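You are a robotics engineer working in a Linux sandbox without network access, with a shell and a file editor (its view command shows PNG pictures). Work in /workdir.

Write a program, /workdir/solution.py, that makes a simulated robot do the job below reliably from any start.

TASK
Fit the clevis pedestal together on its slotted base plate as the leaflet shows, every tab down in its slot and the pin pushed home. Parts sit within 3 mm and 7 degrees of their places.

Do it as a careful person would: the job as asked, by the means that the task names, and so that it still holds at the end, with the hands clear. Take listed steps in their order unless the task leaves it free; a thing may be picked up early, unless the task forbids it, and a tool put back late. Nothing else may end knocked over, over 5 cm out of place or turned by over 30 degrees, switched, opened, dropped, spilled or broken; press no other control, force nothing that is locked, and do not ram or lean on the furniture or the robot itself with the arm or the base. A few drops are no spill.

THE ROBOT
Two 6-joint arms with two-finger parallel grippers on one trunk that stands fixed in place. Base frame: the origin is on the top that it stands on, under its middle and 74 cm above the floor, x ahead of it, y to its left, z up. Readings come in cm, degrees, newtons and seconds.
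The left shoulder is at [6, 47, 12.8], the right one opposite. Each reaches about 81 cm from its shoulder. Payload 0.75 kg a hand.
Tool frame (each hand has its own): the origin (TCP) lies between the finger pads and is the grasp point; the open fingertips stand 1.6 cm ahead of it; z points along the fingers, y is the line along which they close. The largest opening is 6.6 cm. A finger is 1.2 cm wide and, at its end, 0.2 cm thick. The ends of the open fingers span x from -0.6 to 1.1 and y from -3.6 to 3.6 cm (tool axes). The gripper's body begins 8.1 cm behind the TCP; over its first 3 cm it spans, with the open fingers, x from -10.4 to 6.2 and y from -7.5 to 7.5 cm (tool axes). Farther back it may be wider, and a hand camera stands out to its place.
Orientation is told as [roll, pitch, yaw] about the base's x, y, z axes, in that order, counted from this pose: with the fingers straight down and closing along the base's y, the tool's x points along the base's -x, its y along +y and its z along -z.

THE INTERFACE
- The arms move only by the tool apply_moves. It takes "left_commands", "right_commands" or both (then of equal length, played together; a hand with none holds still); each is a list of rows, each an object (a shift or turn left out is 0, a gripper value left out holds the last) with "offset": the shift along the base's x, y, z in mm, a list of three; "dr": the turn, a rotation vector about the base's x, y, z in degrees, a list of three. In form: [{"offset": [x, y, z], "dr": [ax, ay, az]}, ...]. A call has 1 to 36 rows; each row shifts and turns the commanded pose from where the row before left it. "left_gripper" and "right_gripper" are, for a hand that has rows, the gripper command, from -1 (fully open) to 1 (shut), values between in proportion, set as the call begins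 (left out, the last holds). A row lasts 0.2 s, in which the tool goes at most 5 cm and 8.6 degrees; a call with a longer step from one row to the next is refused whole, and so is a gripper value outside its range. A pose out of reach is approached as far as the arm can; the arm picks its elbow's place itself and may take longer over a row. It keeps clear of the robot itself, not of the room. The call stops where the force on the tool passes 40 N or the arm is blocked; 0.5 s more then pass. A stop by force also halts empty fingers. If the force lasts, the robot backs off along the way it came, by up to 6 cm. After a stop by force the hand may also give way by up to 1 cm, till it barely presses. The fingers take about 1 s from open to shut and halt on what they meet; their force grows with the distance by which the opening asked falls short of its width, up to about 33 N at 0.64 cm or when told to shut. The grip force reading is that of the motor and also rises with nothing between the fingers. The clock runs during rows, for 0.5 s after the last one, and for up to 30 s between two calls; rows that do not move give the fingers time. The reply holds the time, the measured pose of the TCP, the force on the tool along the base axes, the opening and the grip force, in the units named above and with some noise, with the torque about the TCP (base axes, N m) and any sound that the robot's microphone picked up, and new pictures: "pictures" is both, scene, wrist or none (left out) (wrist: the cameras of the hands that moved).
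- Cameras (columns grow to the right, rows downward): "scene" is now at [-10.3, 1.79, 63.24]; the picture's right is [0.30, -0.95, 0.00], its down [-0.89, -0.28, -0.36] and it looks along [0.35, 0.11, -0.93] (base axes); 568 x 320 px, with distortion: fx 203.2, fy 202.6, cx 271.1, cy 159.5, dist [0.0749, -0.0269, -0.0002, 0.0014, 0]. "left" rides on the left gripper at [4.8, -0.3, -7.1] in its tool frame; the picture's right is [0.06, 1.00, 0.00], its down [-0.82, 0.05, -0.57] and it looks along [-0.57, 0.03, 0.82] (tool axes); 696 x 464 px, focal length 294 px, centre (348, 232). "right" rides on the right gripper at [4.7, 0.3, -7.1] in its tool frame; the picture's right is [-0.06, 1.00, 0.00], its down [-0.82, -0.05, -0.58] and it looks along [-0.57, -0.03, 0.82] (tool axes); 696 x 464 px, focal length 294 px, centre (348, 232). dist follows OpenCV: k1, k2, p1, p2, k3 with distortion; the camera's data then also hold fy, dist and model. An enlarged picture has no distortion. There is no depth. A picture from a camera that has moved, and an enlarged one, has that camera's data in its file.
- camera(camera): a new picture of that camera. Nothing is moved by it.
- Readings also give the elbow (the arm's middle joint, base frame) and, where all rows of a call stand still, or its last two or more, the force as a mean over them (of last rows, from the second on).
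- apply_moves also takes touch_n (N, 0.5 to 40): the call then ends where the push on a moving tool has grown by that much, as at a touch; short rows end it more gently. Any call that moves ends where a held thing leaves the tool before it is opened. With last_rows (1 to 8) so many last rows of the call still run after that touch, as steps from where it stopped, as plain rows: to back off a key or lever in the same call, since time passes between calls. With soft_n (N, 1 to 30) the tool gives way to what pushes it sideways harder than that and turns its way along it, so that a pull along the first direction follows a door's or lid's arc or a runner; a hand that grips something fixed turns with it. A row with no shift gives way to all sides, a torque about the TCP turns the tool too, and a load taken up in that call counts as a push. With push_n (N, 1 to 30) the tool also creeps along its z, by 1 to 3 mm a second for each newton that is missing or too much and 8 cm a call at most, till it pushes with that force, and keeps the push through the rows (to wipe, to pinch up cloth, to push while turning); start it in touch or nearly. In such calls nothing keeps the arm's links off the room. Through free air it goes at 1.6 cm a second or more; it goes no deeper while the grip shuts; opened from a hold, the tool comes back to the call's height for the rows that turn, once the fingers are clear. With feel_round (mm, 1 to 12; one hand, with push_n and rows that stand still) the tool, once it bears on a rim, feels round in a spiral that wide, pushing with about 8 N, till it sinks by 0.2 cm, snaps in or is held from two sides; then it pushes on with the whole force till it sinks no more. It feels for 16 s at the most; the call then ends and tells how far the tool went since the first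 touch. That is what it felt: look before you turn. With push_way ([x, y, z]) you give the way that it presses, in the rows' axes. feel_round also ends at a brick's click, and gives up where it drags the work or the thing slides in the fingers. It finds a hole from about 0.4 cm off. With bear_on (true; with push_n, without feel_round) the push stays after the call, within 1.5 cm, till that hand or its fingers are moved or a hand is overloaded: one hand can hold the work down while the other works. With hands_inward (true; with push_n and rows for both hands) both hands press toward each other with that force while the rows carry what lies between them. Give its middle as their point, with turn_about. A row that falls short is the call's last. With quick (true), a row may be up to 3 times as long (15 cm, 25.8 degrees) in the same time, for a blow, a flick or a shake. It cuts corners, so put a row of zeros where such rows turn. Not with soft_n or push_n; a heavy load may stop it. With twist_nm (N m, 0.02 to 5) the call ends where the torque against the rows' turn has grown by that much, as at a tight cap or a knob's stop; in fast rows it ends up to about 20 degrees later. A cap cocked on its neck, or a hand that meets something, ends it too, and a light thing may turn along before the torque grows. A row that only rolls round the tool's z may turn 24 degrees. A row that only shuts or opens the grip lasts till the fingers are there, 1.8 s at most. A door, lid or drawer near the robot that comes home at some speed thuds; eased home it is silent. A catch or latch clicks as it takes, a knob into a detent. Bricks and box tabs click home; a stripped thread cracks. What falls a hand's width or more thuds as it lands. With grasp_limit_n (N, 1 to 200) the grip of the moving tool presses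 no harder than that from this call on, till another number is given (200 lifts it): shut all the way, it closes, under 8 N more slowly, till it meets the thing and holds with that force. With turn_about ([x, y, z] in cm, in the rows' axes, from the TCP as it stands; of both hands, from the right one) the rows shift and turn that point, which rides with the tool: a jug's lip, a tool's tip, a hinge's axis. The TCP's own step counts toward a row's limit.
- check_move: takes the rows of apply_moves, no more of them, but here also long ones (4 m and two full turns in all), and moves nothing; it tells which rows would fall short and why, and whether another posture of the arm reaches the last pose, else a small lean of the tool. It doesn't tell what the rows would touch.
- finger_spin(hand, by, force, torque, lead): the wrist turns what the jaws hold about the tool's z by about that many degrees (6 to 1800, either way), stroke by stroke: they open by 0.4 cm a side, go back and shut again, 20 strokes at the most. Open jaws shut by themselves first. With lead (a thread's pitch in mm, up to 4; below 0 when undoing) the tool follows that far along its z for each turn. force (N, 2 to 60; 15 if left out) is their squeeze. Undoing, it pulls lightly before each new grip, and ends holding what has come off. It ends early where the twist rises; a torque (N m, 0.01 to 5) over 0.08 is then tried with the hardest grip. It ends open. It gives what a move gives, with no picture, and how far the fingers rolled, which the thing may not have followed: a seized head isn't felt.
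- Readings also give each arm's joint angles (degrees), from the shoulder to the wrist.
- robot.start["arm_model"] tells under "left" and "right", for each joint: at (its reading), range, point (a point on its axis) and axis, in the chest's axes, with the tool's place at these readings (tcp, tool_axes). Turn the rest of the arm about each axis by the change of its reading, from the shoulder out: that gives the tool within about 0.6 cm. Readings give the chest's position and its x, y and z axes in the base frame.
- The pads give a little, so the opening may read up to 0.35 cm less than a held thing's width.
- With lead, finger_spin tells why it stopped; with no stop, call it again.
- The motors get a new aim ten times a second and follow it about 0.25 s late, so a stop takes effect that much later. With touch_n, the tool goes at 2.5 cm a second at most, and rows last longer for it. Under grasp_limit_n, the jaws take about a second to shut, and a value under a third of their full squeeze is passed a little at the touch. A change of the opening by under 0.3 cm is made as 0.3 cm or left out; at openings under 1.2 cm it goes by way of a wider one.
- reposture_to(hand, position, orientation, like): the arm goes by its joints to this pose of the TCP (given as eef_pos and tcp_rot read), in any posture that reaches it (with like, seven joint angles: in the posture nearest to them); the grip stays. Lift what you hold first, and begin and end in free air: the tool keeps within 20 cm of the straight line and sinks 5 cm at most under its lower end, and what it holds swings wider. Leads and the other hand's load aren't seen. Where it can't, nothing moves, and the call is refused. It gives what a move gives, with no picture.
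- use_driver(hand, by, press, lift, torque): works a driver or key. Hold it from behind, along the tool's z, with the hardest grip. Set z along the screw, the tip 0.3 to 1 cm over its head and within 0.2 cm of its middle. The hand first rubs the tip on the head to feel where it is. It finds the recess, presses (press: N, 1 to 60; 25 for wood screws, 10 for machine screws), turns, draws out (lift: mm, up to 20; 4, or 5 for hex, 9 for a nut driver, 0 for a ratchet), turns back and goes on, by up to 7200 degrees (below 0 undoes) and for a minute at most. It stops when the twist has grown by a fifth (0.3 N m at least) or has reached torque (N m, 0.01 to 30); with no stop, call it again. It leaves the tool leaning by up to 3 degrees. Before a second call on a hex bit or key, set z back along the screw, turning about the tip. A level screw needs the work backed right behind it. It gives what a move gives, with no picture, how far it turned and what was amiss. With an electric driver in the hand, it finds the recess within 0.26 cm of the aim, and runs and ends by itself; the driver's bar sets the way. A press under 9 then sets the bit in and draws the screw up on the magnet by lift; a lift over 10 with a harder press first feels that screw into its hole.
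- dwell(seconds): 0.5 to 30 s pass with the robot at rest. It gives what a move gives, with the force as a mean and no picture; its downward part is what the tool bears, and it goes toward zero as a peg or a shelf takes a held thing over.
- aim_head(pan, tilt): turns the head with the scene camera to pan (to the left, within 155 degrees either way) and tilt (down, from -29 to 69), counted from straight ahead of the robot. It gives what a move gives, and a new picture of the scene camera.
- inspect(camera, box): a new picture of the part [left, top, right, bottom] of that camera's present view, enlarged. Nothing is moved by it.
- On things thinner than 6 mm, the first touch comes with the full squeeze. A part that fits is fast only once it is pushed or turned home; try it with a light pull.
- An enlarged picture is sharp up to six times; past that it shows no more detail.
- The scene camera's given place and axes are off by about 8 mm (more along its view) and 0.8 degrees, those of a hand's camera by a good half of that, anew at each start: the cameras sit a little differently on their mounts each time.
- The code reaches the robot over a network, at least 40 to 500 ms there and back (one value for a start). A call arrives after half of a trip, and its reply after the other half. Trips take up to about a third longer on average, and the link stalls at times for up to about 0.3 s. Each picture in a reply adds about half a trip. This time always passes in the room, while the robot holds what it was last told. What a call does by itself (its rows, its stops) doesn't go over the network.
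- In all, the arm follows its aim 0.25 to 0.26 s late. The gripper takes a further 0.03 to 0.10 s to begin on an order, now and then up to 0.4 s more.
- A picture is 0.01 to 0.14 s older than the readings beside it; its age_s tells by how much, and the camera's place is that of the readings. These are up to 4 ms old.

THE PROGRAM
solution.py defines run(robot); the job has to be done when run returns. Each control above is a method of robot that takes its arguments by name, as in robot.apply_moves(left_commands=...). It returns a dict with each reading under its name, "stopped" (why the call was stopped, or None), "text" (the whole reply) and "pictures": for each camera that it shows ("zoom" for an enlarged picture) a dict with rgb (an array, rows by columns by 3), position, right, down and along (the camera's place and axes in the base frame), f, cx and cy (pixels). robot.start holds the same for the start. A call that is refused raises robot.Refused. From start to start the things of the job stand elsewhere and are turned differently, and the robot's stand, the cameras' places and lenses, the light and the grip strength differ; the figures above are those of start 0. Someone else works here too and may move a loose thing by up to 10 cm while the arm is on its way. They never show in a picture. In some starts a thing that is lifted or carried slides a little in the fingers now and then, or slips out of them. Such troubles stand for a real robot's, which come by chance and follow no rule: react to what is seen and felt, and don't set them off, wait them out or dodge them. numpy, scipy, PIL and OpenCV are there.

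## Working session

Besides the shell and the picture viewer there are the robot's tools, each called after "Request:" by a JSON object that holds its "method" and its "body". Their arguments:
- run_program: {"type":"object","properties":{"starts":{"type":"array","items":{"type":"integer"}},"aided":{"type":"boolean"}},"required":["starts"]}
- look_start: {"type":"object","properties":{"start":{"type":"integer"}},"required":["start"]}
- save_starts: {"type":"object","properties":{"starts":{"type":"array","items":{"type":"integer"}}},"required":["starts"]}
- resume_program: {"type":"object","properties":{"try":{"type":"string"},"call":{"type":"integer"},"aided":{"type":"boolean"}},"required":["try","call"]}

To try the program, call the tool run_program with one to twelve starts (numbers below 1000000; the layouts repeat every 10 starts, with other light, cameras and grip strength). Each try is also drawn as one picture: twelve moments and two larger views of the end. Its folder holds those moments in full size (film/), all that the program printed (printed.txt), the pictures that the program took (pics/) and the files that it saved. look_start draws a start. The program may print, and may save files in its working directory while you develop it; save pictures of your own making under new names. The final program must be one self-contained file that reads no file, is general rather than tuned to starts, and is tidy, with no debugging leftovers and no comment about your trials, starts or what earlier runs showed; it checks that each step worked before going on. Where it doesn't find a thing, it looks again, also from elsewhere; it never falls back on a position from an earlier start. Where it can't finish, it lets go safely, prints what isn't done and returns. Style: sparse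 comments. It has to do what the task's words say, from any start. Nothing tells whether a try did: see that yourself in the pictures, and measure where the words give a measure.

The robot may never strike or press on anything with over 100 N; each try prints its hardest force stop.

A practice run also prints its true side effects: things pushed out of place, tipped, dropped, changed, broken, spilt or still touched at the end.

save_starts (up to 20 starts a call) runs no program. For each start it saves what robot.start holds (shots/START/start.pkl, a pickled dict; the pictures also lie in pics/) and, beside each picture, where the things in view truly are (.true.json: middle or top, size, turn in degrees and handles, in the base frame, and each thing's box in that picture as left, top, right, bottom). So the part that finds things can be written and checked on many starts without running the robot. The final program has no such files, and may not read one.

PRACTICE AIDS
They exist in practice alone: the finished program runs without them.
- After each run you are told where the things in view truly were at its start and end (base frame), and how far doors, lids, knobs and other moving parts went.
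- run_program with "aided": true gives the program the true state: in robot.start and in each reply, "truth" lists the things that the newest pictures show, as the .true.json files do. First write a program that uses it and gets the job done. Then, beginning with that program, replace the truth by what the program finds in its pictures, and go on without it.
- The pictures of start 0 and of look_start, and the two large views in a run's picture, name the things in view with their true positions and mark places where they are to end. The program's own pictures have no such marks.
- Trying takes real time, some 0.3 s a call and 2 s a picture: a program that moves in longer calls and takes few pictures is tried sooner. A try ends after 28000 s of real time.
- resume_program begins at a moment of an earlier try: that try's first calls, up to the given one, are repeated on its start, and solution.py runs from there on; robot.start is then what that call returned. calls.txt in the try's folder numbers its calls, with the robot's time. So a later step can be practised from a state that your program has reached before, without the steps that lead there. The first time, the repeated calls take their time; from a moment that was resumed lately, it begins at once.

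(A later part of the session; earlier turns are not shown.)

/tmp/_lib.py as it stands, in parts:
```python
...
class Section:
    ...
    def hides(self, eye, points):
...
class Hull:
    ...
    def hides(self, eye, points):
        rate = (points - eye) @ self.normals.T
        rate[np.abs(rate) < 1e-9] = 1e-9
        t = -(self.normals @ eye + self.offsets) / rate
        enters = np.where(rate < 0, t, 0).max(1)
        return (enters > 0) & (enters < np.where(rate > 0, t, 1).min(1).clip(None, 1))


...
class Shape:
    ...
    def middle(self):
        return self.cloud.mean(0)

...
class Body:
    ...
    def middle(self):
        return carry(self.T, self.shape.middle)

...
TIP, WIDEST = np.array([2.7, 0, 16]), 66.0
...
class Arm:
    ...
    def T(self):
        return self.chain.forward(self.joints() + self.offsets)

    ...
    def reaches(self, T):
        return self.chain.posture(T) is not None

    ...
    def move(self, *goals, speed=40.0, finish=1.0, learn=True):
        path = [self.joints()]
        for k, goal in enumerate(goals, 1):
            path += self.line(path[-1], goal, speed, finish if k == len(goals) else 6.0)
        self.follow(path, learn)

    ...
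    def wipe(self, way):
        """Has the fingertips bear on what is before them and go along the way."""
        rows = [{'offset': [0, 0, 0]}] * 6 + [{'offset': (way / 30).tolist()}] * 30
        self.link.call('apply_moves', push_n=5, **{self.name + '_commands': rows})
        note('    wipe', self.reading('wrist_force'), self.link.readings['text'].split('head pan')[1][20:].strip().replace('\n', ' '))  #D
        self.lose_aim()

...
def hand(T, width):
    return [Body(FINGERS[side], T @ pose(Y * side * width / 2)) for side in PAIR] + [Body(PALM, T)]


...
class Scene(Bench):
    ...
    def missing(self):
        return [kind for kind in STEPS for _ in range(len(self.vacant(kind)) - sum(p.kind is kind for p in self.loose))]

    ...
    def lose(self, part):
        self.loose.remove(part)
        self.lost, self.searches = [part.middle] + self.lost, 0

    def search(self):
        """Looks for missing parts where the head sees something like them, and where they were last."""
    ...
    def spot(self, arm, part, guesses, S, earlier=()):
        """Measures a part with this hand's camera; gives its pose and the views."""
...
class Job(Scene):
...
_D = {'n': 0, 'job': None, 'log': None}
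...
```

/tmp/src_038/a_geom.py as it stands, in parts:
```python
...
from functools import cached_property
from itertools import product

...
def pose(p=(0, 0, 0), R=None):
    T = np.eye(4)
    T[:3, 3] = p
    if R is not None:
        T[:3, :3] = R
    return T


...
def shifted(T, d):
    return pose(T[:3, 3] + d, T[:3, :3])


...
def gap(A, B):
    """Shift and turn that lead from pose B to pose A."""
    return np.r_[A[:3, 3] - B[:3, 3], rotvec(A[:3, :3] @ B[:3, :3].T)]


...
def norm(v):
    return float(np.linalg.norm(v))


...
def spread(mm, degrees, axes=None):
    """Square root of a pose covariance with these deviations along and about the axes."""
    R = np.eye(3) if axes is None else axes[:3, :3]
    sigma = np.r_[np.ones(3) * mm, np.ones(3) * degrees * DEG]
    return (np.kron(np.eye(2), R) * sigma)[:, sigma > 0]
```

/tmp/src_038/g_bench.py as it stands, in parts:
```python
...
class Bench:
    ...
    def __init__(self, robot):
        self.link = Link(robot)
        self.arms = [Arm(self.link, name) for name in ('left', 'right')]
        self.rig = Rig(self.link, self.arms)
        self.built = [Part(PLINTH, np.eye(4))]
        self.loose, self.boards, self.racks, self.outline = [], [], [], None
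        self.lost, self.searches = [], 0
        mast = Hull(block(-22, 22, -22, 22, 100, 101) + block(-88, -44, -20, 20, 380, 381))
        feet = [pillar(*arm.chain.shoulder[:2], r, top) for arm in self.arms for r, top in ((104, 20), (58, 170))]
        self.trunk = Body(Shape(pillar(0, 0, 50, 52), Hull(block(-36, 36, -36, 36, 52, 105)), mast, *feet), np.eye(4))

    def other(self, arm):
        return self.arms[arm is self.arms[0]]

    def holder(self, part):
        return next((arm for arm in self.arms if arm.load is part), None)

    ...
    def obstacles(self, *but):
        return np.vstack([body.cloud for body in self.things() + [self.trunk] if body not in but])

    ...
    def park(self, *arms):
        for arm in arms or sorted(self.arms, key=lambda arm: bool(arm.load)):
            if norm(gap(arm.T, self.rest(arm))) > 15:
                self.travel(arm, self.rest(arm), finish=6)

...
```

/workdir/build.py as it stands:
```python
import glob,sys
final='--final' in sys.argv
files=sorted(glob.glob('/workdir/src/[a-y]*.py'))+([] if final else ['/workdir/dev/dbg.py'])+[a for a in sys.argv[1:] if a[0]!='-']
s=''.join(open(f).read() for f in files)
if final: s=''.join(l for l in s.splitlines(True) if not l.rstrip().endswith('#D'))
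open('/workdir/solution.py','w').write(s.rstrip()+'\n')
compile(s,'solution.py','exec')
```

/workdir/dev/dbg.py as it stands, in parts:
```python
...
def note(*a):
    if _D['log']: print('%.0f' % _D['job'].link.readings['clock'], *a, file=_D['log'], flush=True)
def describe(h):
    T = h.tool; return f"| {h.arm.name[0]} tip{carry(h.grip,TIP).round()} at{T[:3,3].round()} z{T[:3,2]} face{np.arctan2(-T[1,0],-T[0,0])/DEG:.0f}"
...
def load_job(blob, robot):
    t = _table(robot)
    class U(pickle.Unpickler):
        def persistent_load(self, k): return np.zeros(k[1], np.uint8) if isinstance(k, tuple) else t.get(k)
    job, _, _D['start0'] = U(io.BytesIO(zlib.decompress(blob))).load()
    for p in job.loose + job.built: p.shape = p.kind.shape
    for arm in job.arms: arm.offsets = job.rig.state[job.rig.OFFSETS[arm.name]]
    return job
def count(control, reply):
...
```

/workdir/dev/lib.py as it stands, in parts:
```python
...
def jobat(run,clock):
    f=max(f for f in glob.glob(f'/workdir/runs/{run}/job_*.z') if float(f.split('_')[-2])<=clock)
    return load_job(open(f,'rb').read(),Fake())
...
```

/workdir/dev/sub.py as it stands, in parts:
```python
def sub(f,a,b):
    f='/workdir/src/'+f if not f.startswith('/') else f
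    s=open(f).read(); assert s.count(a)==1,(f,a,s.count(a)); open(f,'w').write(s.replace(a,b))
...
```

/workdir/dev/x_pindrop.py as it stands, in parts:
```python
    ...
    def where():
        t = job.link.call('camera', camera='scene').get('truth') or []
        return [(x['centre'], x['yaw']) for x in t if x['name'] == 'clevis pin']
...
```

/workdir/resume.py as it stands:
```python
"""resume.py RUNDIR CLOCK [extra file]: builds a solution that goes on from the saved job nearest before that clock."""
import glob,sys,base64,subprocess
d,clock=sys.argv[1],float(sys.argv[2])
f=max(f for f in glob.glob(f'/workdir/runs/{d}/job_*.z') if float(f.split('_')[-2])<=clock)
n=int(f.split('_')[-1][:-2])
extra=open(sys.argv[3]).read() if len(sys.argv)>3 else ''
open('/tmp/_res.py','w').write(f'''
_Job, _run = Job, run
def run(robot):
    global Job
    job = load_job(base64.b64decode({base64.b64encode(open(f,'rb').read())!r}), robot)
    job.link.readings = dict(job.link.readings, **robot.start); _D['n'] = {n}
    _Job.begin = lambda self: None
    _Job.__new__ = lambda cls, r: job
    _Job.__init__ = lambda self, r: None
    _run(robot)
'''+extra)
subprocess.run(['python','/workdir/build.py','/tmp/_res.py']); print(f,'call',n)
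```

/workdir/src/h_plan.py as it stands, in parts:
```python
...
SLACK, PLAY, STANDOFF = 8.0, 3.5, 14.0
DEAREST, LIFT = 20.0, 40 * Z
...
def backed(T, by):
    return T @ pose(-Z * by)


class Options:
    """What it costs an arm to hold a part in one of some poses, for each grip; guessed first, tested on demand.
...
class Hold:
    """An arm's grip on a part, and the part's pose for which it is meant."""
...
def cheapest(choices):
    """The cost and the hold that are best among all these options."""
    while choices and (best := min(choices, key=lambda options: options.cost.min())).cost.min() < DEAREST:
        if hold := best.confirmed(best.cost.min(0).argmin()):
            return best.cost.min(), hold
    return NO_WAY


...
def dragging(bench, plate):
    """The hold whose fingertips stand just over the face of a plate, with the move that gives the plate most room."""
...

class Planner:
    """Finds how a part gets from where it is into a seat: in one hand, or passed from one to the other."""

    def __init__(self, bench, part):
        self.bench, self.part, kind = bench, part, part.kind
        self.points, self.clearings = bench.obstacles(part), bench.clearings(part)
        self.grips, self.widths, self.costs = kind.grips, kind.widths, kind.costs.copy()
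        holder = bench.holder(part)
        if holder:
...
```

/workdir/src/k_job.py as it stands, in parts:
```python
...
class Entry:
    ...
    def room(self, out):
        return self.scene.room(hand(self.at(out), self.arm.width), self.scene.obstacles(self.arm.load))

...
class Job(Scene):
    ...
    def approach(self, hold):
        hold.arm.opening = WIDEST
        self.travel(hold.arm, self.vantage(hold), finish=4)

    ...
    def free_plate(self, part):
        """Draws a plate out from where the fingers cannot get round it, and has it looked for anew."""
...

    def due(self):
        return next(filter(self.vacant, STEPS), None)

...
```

Request:
{"method": "resume_program", "body": {"try": "037_start76", "call": 398, "aided": true}}

```text
start 76: the program crashed; ended at 1052 s after 113 calls; force stops 0; side effects: none; picture: runs/039_start76/film.png
truly, at the start (base frame, cm): slotted base plate middle [16.2, -2.0, 0.3], turned 96.0 degrees; long web middle [19.0, -18.0, 3.7], turned -180.0 degrees; end gusset middle [11.0, 17.7, 3.1], turned 180.0 degrees; clevis lug middle [11.0, 26.8, 3.2], turned -180.0 degrees; long web middle [19.0, -22.5, 3.7], turned -180.0 degrees; end gusset middle [11.0, 22.2, 3.1], turned 180.0 degrees; clevis lug middle [11.0, 31.3, 3.2], turned -180.0 degrees; cross web middle [19.0, -27.0, 3.4], turned -180.0 degrees; cross web middle [19.0, -31.5, 3.4], turned -180.0 degrees; cross web middle [19.0, -36.0, 3.4], turned -180.0 degrees; threaded boss middle [29.0, 12.3, 1.0], turned 107.0 degrees; threaded boss middle [29.8, 18.7, 1.0], turned 68.0 degrees; threaded boss middle [28.1, 26.9, 1.0], turned 76.0 degrees; threaded boss middle [25.1, 41.1, 1.0], turned 122.0 degrees; top plate middle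 [20.0, 21.5, 2.1], turned 90.0 degrees; clevis pin middle [20.0, 34.0, 2.2], turned 90.0 degrees
truly, at the end (base frame, cm): slotted base plate middle [16.2, -2.0, 0.3], turned 96.0 degrees; long web middle [14.4, -2.3, 3.1], turned -84.0 degrees; end gusset middle [11.0, 17.7, 3.1], turned 180.0 degrees; clevis lug middle [11.0, 26.8, 3.2], turned -180.0 degrees; long web middle [18.0, -1.9, 3.1], turned 97.0 degrees; end gusset middle [11.0, 22.2, 3.1], turned 180.0 degrees; clevis lug middle [11.0, 31.3, 3.2], turned -180.0 degrees; cross web middle [15.7, 2.4, 2.8], turned -174.0 degrees; cross web middle [16.2, -2.0, 2.8], turned -174.0 degrees; cross web middle [19.0, -36.0, 3.4], turned -180.0 degrees; threaded boss middle [29.0, 12.3, 1.0], turned 107.0 degrees; threaded boss middle [29.8, 18.7, 1.0], turned 68.0 degrees; threaded boss middle [28.1, 26.9, 1.0], turned 76.0 degrees; threaded boss middle [25.1, 41.1, 1.0], turned 122.0 degrees; top plate middle [20.0, 21.5, 2.1], turned 90.0 degrees; clevis pin middle [20.0, 34.0, 2.2], turned 90.0 degrees
Setback: stopped in row 9 (right hand): the held thing left the tool; the commanded pose is now the measured one
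Traceback (most recent call last):
  File "solution.py", line 2585, in run
    _run(robot)
    ~~~~^^^^^^^
  File "solution.py", line 2505, in run
    job.work()
    ~~~~~~~~^^
  File "solution.py", line 2485, in work
    self.step()
    ~~~~~~~~~^^
  File "solution.py", line 2592, in step
    if not any(p.stray for p in self.loose) and not self.missing(): raise RuntimeError('done')
                                                                    ^^^^^^^^^^^^^^^^^^^^^^^^^^
RuntimeError: done
```

```bash
cd /workdir; grep -hE "  hunt " runs/0[23][0-9]*/log.txt | awk '$5>30 && $5<200 {print $5,$0}' | sort -n | cut -c1-150 | head -50
```

```text
32 1136   hunt clevis pin 32 0.31 [0.29 0.26 0.34 0.34 0.31] [129.97 173.08   9.84] [-0.01 -0.03  1.  ] 2
32 834   hunt cross web 32 0.93 [0.93] [ 133.1  -660.49   39.  ] [0.51 0.83 0.24] 1
35 1332   hunt clevis pin 35 0.24 [0.16 0.26 0.24 0.23 0.28] [140.6  253.82  12.36] [ 0.06 -0.18  0.98] 1
35 2365   hunt clevis pin 35 0.33 [0.37 0.3  0.3  0.34 0.34] [130.6  172.59   9.15] [ 0.02 -0.15  0.99] 8
36 2237   hunt clevis pin 36 0.24 [0.2  0.21 0.33 0.19 0.27] [129.28 254.91  11.48] [-0.06 -0.24  0.97] 2
37 2106   hunt clevis pin 37 0.30 [0.32 0.27 0.27 0.37 0.3 ] [128.35 175.07  11.04] [0.03 0.13 0.99] 8
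37 877   hunt clevis pin 37 0.29 [0.39 0.25 0.28 0.29 0.27] [129.63 174.92  11.83] [-0.02 -0.06  1.  ] 7
38 1720   hunt clevis pin 38 0.32 [0.37 0.28 0.37 0.36 0.21] [128.56 174.66  11.64] [ 0.03 -0.15  0.99] 9
39 1977   hunt clevis pin 39 0.23 [0.2  0.17 0.37 0.25 0.16] [128.57 256.89  16.27] [-0.19 -0.05  0.98] 1
39 2301   hunt clevis pin 39 0.33 [0.34 0.27 0.37 0.3  0.35] [130.29 172.78   9.57] [0.01 0.11 0.99] 8
40 1199   hunt clevis pin 40 0.32 [0.28 0.28 0.33 0.35 0.34] [130.4  173.11  10.05] [-0.01 -0.02  1.  ] 3
40 1462   hunt clevis pin 40 0.33 [0.33 0.29 0.36 0.24 0.41] [130.4  172.74   9.68] [0.01 0.11 0.99] 6
41 1073   hunt clevis pin 41 0.32 [0.32 0.26 0.34 0.31 0.36] [130.24 172.68   9.8 ] [-0.01 -0.14  0.99] 2
41 2034   hunt cross web 41 0.47 [0.33 0.55] [138.22 390.96  38.63] [0.36 0.22 0.91] 1
42 1654   hunt clevis pin 42 0.31 [0.25 0.21 0.37 0.39 0.32] [128.43 174.4   11.69] [ 0.01 -0.03  1.  ] 9
43 1266   hunt clevis pin 43 0.32 [0.34 0.31 0.32 0.3  0.34] [130.15 174.85  11.57] [0.   0.12 0.99] 13
44 1076   hunt cross web 44 0.48 [0.47 0.49] [133.32 389.01  31.07] [-0.06  0.19  0.98] 1
44 2172   hunt clevis pin 44 0.22 [0.21 0.27 0.21 0.23 0.17] [132.06 253.59  15.27] [-0.27 -0.06  0.96] 1
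46 1913   hunt clevis pin 46 0.34 [0.34 0.26 0.36 0.36 0.37] [130.61 172.74   9.43] [0.02 0.1  0.99] 5
47 1588   hunt clevis pin 47 0.26 [0.3  0.23 0.35 0.26 0.12] [129.02 255.45  13.01] [-0.08 -0.28  0.96] 3
47 1758   hunt cross web 47 0.47 [0.17 0.7 ] [  58.84 -585.66   88.55] [ 0.97 -0.23  0.09] 1
47 1785   hunt clevis pin 47 0.25 [0.2  0.24 0.39 0.16 0.26] [129.85 254.73  11.54] [-0.07 -0.06  1.  ] 3
48 1561   hunt cross web 48 0.44 [0.52 0.33] [ 141.11 -529.54   58.63] [ 0.62 -0.13  0.77] 1
51 1695   hunt clevis lug 51 0.57 [0.26 0.44 0.83] [-68.81 -89.91  19.79] [0.14 0.66 0.74] 1
52 1127   hunt clevis lug 52 0.68 [0.68 0.68] [-58.43  -7.17  66.83] [0.47 0.36 0.81] 1
52 1525   hunt clevis pin 52 0.35 [0.34 0.29 0.33 0.37 0.4 ] [130.46 172.73   9.62] [ 0.01 -0.04  1.  ] 7
53 1032   hunt cross web 53 0.38 [0.59 0.12 0.64] [ 185.38 -440.34    3.87] [ 0.01 -1.    0.  ] 1
54 1010   hunt clevis pin 54 0.24 [0.24 0.16 0.34 0.23 0.19] [128.96 256.06  14.57] [-0.13 -0.16  0.98] 1
54 2385   hunt cross web 54 0.56 [0.13 0.68] [ 131.79 -573.21   56.83] [ 0.95 -0.27  0.16] 1
57 2042   hunt clevis pin 57 0.35 [0.33 0.28 0.37 0.37 0.4 ] [130.42 172.75   9.54] [0.01 0.11 0.99] 8
57 556   hunt cross web 57 0.61 [0.36 0.64] [ 134.96 -576.64   64.54] [-0.91 -0.26 -0.31] 1
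71 1610   hunt cross web 71 0.41 [0.56 0.21 0.65] [ 184.93 -440.04    3.61] [ 0. -1.  0.] 4
71 1792   hunt cross web 71 0.42 [0.1  0.62 0.39] [ 183.33 -437.93   -0.27] [-0.01 -1.    0.  ] 2
71 699   hunt threaded boss 71 0.45 [0.52 0.26 0.28 0.78] [287.39 293.09   9.22] [-0.01  0.02  1.  ] 28
74 1417   hunt cross web 74 0.43 [0.15 0.63 0.39] [ 183.54 -437.31   -0.75] [-0.01 -1.    0.  ] 3
83 2186   hunt cross web 83 0.43 [0.13 0.64 0.36] [ 182.49 -438.51    0.47] [-0.01 -1.   -0.  ] 3
90 761   hunt threaded boss 90 0.45 [0.51 0.33 0.26 0.57 0.65] [288.18 292.93   8.95] [0.01 0.   1.  ] 54
105 678   hunt end gusset 105 0.61 [0.32 0.69 0.49 0.84] [ 57.23 223.49  27.41] [0. 0. 1.] 10
105 824   hunt threaded boss 105 0.48 [0.24 0.2  0.51 0.71 0.69] [287.11 293.17   8.54] [-0.01 -0.01  1.  ] 56
111 992   hunt threaded boss 111 0.55 [0.29 0.22 0.78 0.81] [302.29 322.96   6.43] [-0.01 -0.    1.  ] 24
133 1136   hunt end gusset 133 0.57 [0.77 0.13 0.64 0.78] [ 33.57 125.65   2.67] [ 0.   -1.    0.01] 46
135 2730   hunt clevis pin 135 0.54 [0.2  0.49 0.89 0.46] [347.02 414.53   9.18] [-0.07  0.03  1.  ] 32
138 659   hunt threaded boss 138 0.57 [0.75 0.64 0.19 0.77 0.8 ] [318.4  191.47   8.59] [0.03 0.01 1.  ] 52
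142 407   hunt end gusset 142 0.61 [0.74 0.27 0.74 0.78] [ 57.6  171.03  17.92] [-0.7   0.02 -0.72] 17
143 809   hunt threaded boss 143 0.60 [0.7  0.46 0.49 0.81] [258.78 349.66   9.49] [-0.   -0.01  1.  ] 50
159 478   hunt end gusset 159 0.59 [0.84 0.62 0.85 0.22] [ 14.73 148.39   8.95] [-0.   -0.99 -0.17] 15
159 806   hunt threaded boss 159 0.58 [0.65 0.73 0.81 0.46 0.23] [307.45 273.65  10.34] [-0.01 -0.    1.  ] 62
168 2770   hunt clevis pin 168 0.74 [0.61 0.73 0.81] [349.69 414.38  11.2 ] [-0.05 -0.41  0.91] 34
175 646   hunt threaded boss 175 0.68 [0.67 0.73 0.62 0.7 ] [265.36 300.49   9.55] [-0.01  0.    1.  ] 51
179 665   hunt threaded boss 179 0.58 [0.71 0.64 0.52 0.62 0.74 0.26] [262.2  186.29  10.59] [ 0.04  1.   -0.01] 35
```

```bash
cd /workdir; grep -E "==|TROUBLE|hunt|wipe|went|drag|SOUND|grasp" runs/039_start76/log.txt | cut -c1-330; ls runs/039_start76/*hunt.jpg
```

```text
798   drag cost 0.12400843149295902
798 == drag cross web | r tip[ 0.  5. 20.] at[ 208. -139.   28.] z[ 0.   -0.14 -0.99] face61 [120.   0.   0.]
813     wipe [-4.  -2.3  6.2] 
813     went [112.47  -0.01  -4.03]
856   hunt cross web 376 0.50 [0.34 0.82 0.58 0.73 0.21 0.33] [ 305.44 -140.44    4.04] [-0.07 -1.   -0.04] 48
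856 == cross web | r tip[25. -1. 25.] at[ 278. -135.   21.] z[ 0.27  0.   -0.96] face6 | r tip[25. -1. 25.] at[279.   2.  75.] z[-0.    0.72 -0.69] face5 | l tip[ 2.  0. 33.] at[300.  36.  75.] z[-0.   -0.72 -0.69] face-166 | l tip[ 2.  0. 33.] at[170. -21.  55.] z[ 0.  0. -1.] face6 True
898   grasp right 49.2 26.6 [-0.25 -0.2   0.8  -0.08 -0.18 -0.28]
901 TROUBLE stopped in row 9 (right hand): the held thing left the tool; the commanded pose is now the measured one 
944   hunt cross web 325 0.50 [0.33 0.63 0.26 0.78 0.48] [ 298.15 -151.68    6.36] [-0.07 -1.   -0.05] 63
944 == cross web | r tip[ 0. -2. 25.] at[ 302. -148.   20.] z[-0.08 -0.02 -1.  ] face-18 | r tip[ 0. -2. 25.] at[302.   9.  68.] z[-0.    0.71 -0.71] face5 | l tip[33.  0. 15.] at[337.  26.  66.] z[-0.   -0.71 -0.71] face-0 | l tip[33.  0. 15.] at[207. -17.  37.] z[-0.13 -0.01 -0.99] face6 True
987   grasp right 49.5 26.8 [ 0.18 -0.28 -0.93  0.2   0.04  0.02]
1010   grasp left 4.5 26.9 [-0.09 -0.56 -0.86 -0.06  0.33  0.02]
runs/039_start76/d0856_hunt.jpg
runs/039_start76/d0944_hunt.jpg
```

View /workdir/runs/039_start76/d0856_hunt.jpg

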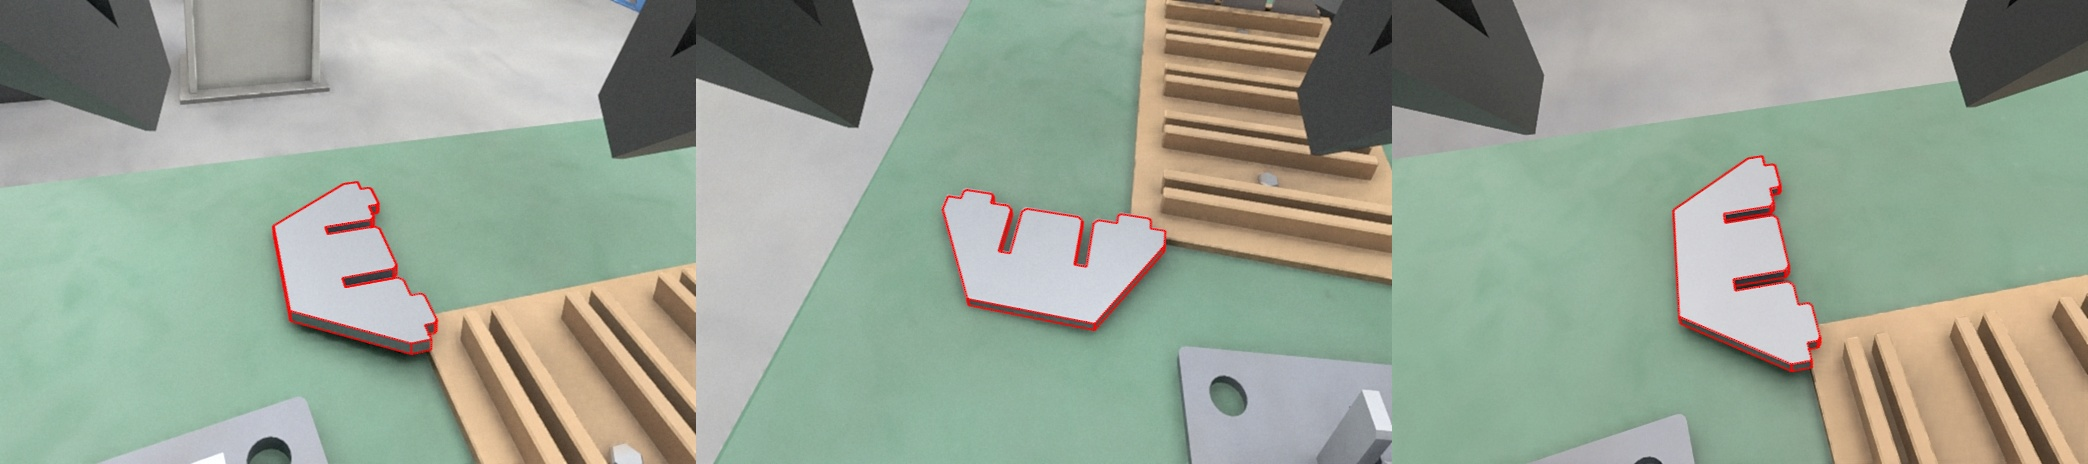

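```bash
cd /workdir; diff -r src /tmp/src_038 | head -80; grep -n "tries" src/*.py; cat /tmp/cfg.py
```

```text
diff -r src/e_arm.py /tmp/src_038/e_arm.py
237,243d236
<     def wipe(self, way):
<         """Has the fingertips bear on what is before them and go along the way."""
<         rows = [{'offset': [0, 0, 0]}] * 6 + [{'offset': (way / 30).tolist()}] * 30
<         self.link.call('apply_moves', push_n=5, **{self.name + '_commands': rows})
<         note('    wipe', self.reading('wrist_force'), self.link.readings['text'].split('head pan')[1][20:].strip().replace('\n', ' '))  #D
<         self.lose_aim()
< 
diff -r src/h_plan.py /tmp/src_038/h_plan.py
113,134d112
< def dragging(bench, plate):
<     """The hold whose fingertips stand just over the face of a plate, with the move that gives the plate most room."""
<     points, face = bench.obstacles(plate), plate.shape.solids[0].axes
<     tips = np.array([pose(plate.shape.middle, face @ flip @ spin) @ pose(-TIP - 5 * Z)
<                      for flip in spun(X, 2) for spin in spun(Z, 12)])
<     _, hold = cheapest([Options(arm, plate.T[None], tips, [18] * len(tips), [PLAY], points, LIFT)
<                         for arm in bench.arms])
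<     raised, crowd, least = Body(plate.shape, shifted(plate.T, 2 * Z)), cKDTree(points), np.inf
<     for spin in spun(Z, 36) if hold else ():
<         for way in np.outer(range(15, 121, 15), spin @ X):
<             goal, place = shifted(hold.tool, way), tuple((plate.middle + way)[:2])
<             if (cv2.pointPolygonTest(bench.outline, place, True) < 60 or not hold.arm.reaches(goal)
<                     or bench.room(hand(goal, hold.width), points) < 2):
<                 break
<             cramped = (1 - crowd.query(raised.cloud + way)[0] / 15).clip(0).mean()
<             cost = cramped + raised.hides(points - way, points).sum() / 100 + norm(way) / 1000
<             if cost < least:
<                 least, hold.away = cost, way
<     note('  drag cost', least)  #D
<     return hold if least < np.inf else None
< 
< 
diff -r src/k_job.py /tmp/src_038/k_job.py
306,319d305
<     def free_plate(self, part):
<         """Draws a plate out from where the fingers cannot get round it, and has it looked for anew."""
<         if hold := part.stray and not part.kind.round and dragging(self, part):
<             note('== drag', part.kind.name, describe(hold), hold.away)  #D
<             self.park(self.other(hold.arm))
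<             hold.arm.opening = hold.width
<             self.travel(hold.arm, backed(hold.tool, 40))
<             hold.arm.move(hold.tool, speed=5)
<             hold.arm.wipe(hold.away)
<             note('    went', gap(hold.arm.T, hold.tool)[:3])  #D
<             part.T = shifted(part.T, hold.away)
<             hold.arm.move(shifted(hold.arm.T, LIFT), speed=8, learn=False)
<         self.lose(part)
< 
342c328
<             self.free_plate(part)
---
>             self.lose(part)
src/c_parts.py:141:        self.kind, self.seat, self.home, self.stray, self.tries, self.presses = kind, None, True, False, 0, 0
src/d_vision.py:202:def fit(views, bodies, others, S, pivot=None, tries=4, **search):
src/d_vision.py:210:    starts = [zero] + (guesses(traces, S, pivot, tries, **search) if tries else [])
src/fa_survey.py:120:                        tries=int(mm > 1), crowd=150, rounds=2)
src/h_plan.py:149:            start.least -= 0.8 * np.clip(part.tries - 2, 0, 4)
src/h_plan.py:150:            start.perches += [4] * (part.tries > 1)
src/i_eyes.py:188:            found = fit(views, [body], others, spread(0.4, 0.8), tries=0)
src/k_job.py:250:        part.tries += 1
src/k_job.py:329:        return 0 if part.stray and distance < 130 else distance + 300 * (1 + part.tries - part.stray)
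src/k_job.py:341:        elif part.tries > 5 and not held:
src/k_job.py:357:        if part.presses > 3 and part.tries < 4 and part.kind is latest and not part.kind.short:
SEED, CAP = 2, 2900; PLAIN = []
CHANCE = {'long web': .45, 'cross web': .6, 'end gusset': .6, 'top plate': .3, 'clevis lug': .6}
```

```bash
cd /workdir; python - <<'E'
exec(open('/workdir/dev/sub.py').read())
s=open('src/h_plan.py').read()
a=s.index('def dragging'); z=s.index('class Planner')
s=s[:a]+'''def dragging(bench, plate):
    """The hold whose fingertips stand just over a plate that lies hemmed in, with the move that gives it most room."""
    points, face = bench.obstacles(plate), plate.shape.solids[0].axes
    raised, crowd = Body(plate.shape, shifted(plate.T, 2 * Z)), cKDTree(points)
    tips = np.array([pose(plate.shape.middle, face @ flip @ spin) @ pose(-TIP - 5 * Z)
                     for flip in spun(X, 2) for spin in spun(Z, 12)])
    slant = np.where((plate.T @ tips)[:, 2, 2] < -0.8, 0, np.inf)
    _, hold = cheapest([Options(arm, plate.T[None], tips, [16] * len(tips), [PLAY], points, LIFT, slant)
                        for arm in bench.arms])

    def passable(way):
        goal, place = shifted(hold.tool, way), tuple((plate.middle + way)[:2])
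        return (cv2.pointPolygonTest(bench.outline, place, True) > plate.shape.radius + 30 and hold.arm.reaches(goal)
                and bench.room(hand(goal, hold.width), points) > 1)

    def cost(way):
        cramped = (1 - crowd.query(raised.cloud + way)[0] / 15).clip(0).mean()
        return cramped + raised.hides(points - way, points).sum() / 100 + (norm(way) - 0.5 * way[0]) / 1000

    ways = [way for spin in spun(Z, 36) if hold for way in takewhile(passable, np.outer(range(15, 121, 15), spin @ X))]
    if ways and cost(way := min(ways, key=cost)) < cost(0.1 * Z) - 0.03:
        return Hold(hold.arm, hold.T, hold.grip, hold.width, away=way)
    return None


'''+s[z:]
open('src/h_plan.py','w').write(s)
s=open('src/k_job.py').read()
a=s.index('    def free_plate'); z=s.index('    def due(self)')
s=s[:a]+'''    def hemmed_in(self, part):
        """The hold that frees a fallen plate which has been tried in vain; grips get more tries as this recurs."""
        fallen = part.stray and not part.kind.round and part.middle[2] < 35
        return fallen and part.tries == 1 + self.drags % 5 and dragging(self, part)

    def drag(self, hold, part):
        """Draws a plate aside under the fingertips, and has it looked for anew."""
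        arm, self.drags = hold.arm, self.drags + 1
        note('== drag', part.kind.name, describe(hold), hold.away)  #D
        self.park(self.other(arm))
        self.approach(hold)
        part.T, _ = self.spot(arm, part, [part.T], spread(3, 3))
        arm.opening, goal = hold.width, part.T @ hold.grip
        arm.move(backed(goal, 30), backed(goal, 12), speed=15)
        arm.move(goal, speed=3)
        arm.wipe(hold.away)
        note('    went', gap(arm.T, goal)[:3])  #D
        part.T = shifted(part.T, 0.7 * (arm.T - goal)[:3, 3])
        self.lose(part)
        arm.move(shifted(arm.T, LIFT), speed=8, learn=False)

'''+s[z:]
open('src/k_job.py','w').write(s)
sub('k_job.py','''        elif part.tries > 5 and not held:
            self.free_plate(part)''','''        elif hold := not held and self.hemmed_in(part):
            self.drag(hold, part)
        elif part.tries > 5 and not held:
            self.lose(part)''')
sub('g_bench.py','self.lost, self.searches = [], 0','self.lost, self.searches, self.drags = [], 0, 0')
sub('a_geom.py','from itertools import product','from itertools import product, takewhile')
E
sed -i "s/^    return job$/    job.drags = getattr(job, 'drags', 0)\n    return job/" dev/dbg.py
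cat > dev/t_drag.py <<'E'
exec(open('/workdir/dev/lib.py').read())
import re
seen=set()
for log in sorted(glob.glob('/workdir/runs/03[0-7]_*/log.txt')):
    run=log.split('/')[-2]
    for l in open(log):
        if 'TROUBLE' in l and re.search('no grip|missed|force on',l):
            clock=float(l.split()[0])
            try: job=jobat(run,clock+1)
            except Exception as e: print(run,e); continue
            for part in [p for p in job.loose if p.stray and not p.kind.round and p.middle[2]<35 and not job.holder(p)]:
                key=(run,part.kind.name,tuple((part.middle/15).round()))
                if key in seen: continue
                seen.add(key)
                t0=time.time(); h=dragging(job,part)
                print(run,clock,part.kind.name,part.middle.round(),part.T[2,:3],h and h.away,'t %.1f'%(time.time()-t0))
E
python dev/t_drag.py
```

```text
030_start42 1270.0 top plate [121. 207.  18.] [-0.01  0.32  0.95] None t 2.5
030_start45 621.0 end gusset [ 24. 197.  15.] [-0.09  0.89 -0.45] None t 0.4
030_start47 476.0 end gusset [ 97. 240.  16.] [-0.39  0.87 -0.31] None t 0.1
035_start116 288.0 cross web [ 193. -235.   23.] [-0.01 -0.98  0.18] [105.   0.   0.] t 2.9
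035_start116 556.0 cross web [ 194. -235.   22.] [-0.   -0.98  0.18] [105.   0.   0.] t 3.3
037_start70 1354.0 end gusset [ 90. 198.  21.] [-0.57 -0.82 -0.09] None t 0.5
037_start70 1876.0 top plate [135.  77.  14.] [-0.    0.41  0.91] [-15.   0.   0.] t 1.7
037_start70 2196.0 clevis lug [ 90. 249.  18.] [ 0.46 -0.89 -0.04] [  -0. -120.    0.] t 1.6
037_start70 2345.0 clevis lug [103. 241.  10.] [ 0.01  1.   -0.  ] [103.92 -60.     0.  ] t 0.8
037_start76 797.0 cross web [ 206. -144.    7.] [ 0.    0.99 -0.14] [90.  0.  0.] t 1.7
037_start79 302.0 cross web [ 172. -132.    6.] [-0.03 -0.99  0.1 ] [-73.86  13.02   0.  ] t 1.8
```

```bash
cd /workdir; cat > /tmp/x.py <<'E'
_D['cap']=1100
_step=Job.step
def step(self):
    if not any(p.stray for p in self.loose) and not self.missing(): raise RuntimeError('done')
    _step(self)
Job.step=step
_run2=run
def run(robot):
    try: _run2(robot)
    except RuntimeError as e: print(e)
E
python resume.py 035_start116 290 /tmp/x.py; sed -n 144,148p runs/035_start116/calls.txt | cut -c1-150
```

```text
/workdir/runs/035_start116/job_0288_146.z call 146
144 281.5 s inspect
145 287.7 s apply_moves
146 288.0 s camera
147 320.4 s dwell
148 321.6 s aim_head
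```

Request:
{"method": "resume_program", "body": {"try": "035_start116", "call": 146}}

```text
start 116: the program ran to its end; ended at 917 s after 277 calls; force stops 0; side effects: none; picture: runs/040_start116/film.png
truly, at the start (base frame, cm): slotted base plate middle [16.2, -2.0, 0.3], turned 96.0 degrees; long web middle [19.0, -18.0, 3.7], turned -180.0 degrees; end gusset middle [11.0, 17.7, 3.1], turned 180.0 degrees; clevis lug middle [11.0, 26.8, 3.2], turned -180.0 degrees; long web middle [19.0, -22.5, 3.7], turned -180.0 degrees; end gusset middle [11.0, 22.2, 3.1], turned 180.0 degrees; clevis lug middle [11.0, 31.3, 3.2], turned -180.0 degrees; cross web middle [19.0, -27.0, 3.4], turned -180.0 degrees; cross web middle [19.0, -31.5, 3.4], turned -180.0 degrees; cross web middle [19.0, -36.0, 3.4], turned -180.0 degrees; threaded boss middle [29.0, 12.3, 1.0], turned 107.0 degrees; threaded boss middle [29.8, 18.7, 1.0], turned 68.0 degrees; threaded boss middle [28.1, 26.9, 1.0], turned 76.0 degrees; threaded boss middle [25.1, 41.1, 1.0], turned 122.0 degrees; top plate middle [20.0, 21.5, 2.1], turned 90.0 degrees; clevis pin middle [20.0, 34.0, 2.2], turned 90.0 degrees
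truly, at the end (base frame, cm): slotted base plate middle [16.0, -2.1, 0.3], turned 96.0 degrees; long web middle [14.2, -2.3, 3.1], turned -84.0 degrees; end gusset middle [11.0, 17.7, 3.1], turned 180.0 degrees; clevis lug middle [11.0, 26.8, 3.2], turned -180.0 degrees; long web middle [17.8, -1.9, 3.1], turned -84.0 degrees; end gusset middle [11.0, 22.2, 3.1], turned 180.0 degrees; clevis lug middle [11.0, 31.3, 3.2], turned -180.0 degrees; cross web middle [16.5, -6.5, 2.8], turned 6.0 degrees; cross web middle [19.0, -31.5, 3.4], turned -180.0 degrees; cross web middle [19.0, -36.0, 3.4], turned -180.0 degrees; threaded boss middle [29.0, 12.3, 1.0], turned 107.0 degrees; threaded boss middle [29.8, 18.7, 1.0], turned 68.0 degrees; threaded boss middle [28.1, 26.9, 1.0], turned 76.0 degrees; threaded boss middle [25.1, 41.1, 1.0], turned 122.0 degrees; top plate middle [20.0, 21.5, 2.1], turned 90.0 degrees; clevis pin middle [20.0, 34.0, 2.2], turned 90.0 degrees
Setback: stopped in row 12 (right hand): the held thing left the tool; the commanded pose is now the measured one
Setback: the fingers missed the cross web
Setback: the cross web is not where it was
Setback: stopped in row 1 (left hand): the held thing left the tool; the commanded pose is now the measured one
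Setback: the cross web is not where it was
Setback: the cross web needs another grip
done
```

```bash
cd /workdir; grep -E "==|TROUBLE|hunt|wipe|went|drag|SOUND|grasp" runs/040_start116/log.txt | cut -c1-200
```

```text
288 == drag cross web | r tip[ 0. -5. 20.] at[ 195. -236.   44.] z[-0.01  0.18 -0.98] face60 [105.   0.   0.]
308     wipe [-2.4 -2.   2.3] 
308     went [ 99.49   0.26 -10.49]
349   hunt cross web 683 0.68 [0.78 0.8  0.73 0.47 0.68] [ 269.92 -232.02   16.83] [-0.27 -0.96  0.01] 63
349 == cross web | r tip[ 1. -8. 25.] at[ 268. -228.   26.] z[ 0.08  0.01 -1.  ] face2 | r tip[ 1. -8. 25.] at[299.  -3.  64.] z[ 0.    0.72 -0.69] face5 | l tip[33.  0. 15.] at[334.  19.  56.] z[-0. 
393   grasp right 49.4 32.6 [-0.85 -0.58 -0.2   0.21  0.07  0.01]
404 TROUBLE stopped in row 12 (right hand): the held thing left the tool; the commanded pose is now the measured one 
461   hunt cross web 660 0.67 [0.31 0.87 0.8  0.63 0.63 0.68] [320.21 -37.3    2.72] [ 0.01 -1.    0.  ] 117
461 == cross web | r tip[25. -1. 25.] at[294. -49.  18.] z[ 0.27  0.22 -0.94] face39 | r tip[25. -1. 25.] at[279. -13.  75.] z[-0.    0.72 -0.69] face5 | l tip[ 2.  0. 33.] at[300.  21.  75.] z[-0.   
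506   grasp right 25.2 33.4 [ 0.36  0.53  0.33 -0.17  0.19  0.39]
510 TROUBLE the fingers missed the cross web 
517 == cross web | r tip[25.  2. 25.] at[342. -19.  16.] z[-0. -0. -1.] face24 | r tip[25.  2. 25.] at[327.  -7.  68.] z[ 0.    0.71 -0.71] face-5 | l tip[ 2.  0. 33.] at[300.  20.  75.] z[ 0.   -0.71
556 TROUBLE the cross web is not where it was 
602   hunt cross web 529 0.66 [0.42 0.44 0.8  0.74 0.79] [340.13 -43.56   2.69] [-0. -1.  0.] 79
602 == cross web | l tip[25. -1. 25.] at[315. -30.  18.] z[ 0.33 -0.08 -0.94] face-14 | l tip[25. -1. 25.] at[ 336. -137.   75.] z[ 0.   -0.72 -0.69] face-175 | r tip[ 2.  0. 33.] at[ 315. -171.   75.
654 TROUBLE stopped in row 1 (left hand): the held thing left the tool; the commanded pose is now the measured one 
669 == cross web | l tip[25. -1. 25.] at[315. -29.  18.] z[ 0.33 -0.08 -0.94] face-14 | l tip[25. -1. 25.] at[ 336. -137.   75.] z[ 0.   -0.72 -0.69] face-175 | r tip[ 2.  0. 33.] at[ 315. -171.   75.
708 TROUBLE the cross web is not where it was 
761   hunt cross web 593 0.63 [0.26 0.48 0.71 0.72 0.77 0.73] [350.31 -65.67   3.07] [-0.01 -1.    0.01] 110
761 == cross web | l tip[25. -1. 25.] at[345. -38.  19.] z[ 0.16 -0.29 -0.94] face-63 | l tip[25. -1. 25.] at[ 336. -137.   75.] z[ 0.   -0.72 -0.69] face-175 | r tip[ 2.  0. 33.] at[ 315. -171.   75.
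804   grasp left 49.1 32.6 [ 0.36 -0.58 -0.18 -0.02  0.19  0.03]
819 TROUBLE the cross web needs another grip 
834 == cross web | l tip[-24.  -1.  24.] at[ 335. -137.   75.] z[ 0.   -0.73 -0.69] face-175 | l tip[-24.  -1.  24.] at[315.  20. 106.] z[-0.   -0.74 -0.67] face-175 | r tip[ 2.  0. 33.] at[301. -21. 
872   grasp right 4.4 33.0 [-0.79 -0.15  0.78 -0.16 -0.03  0.05]
```

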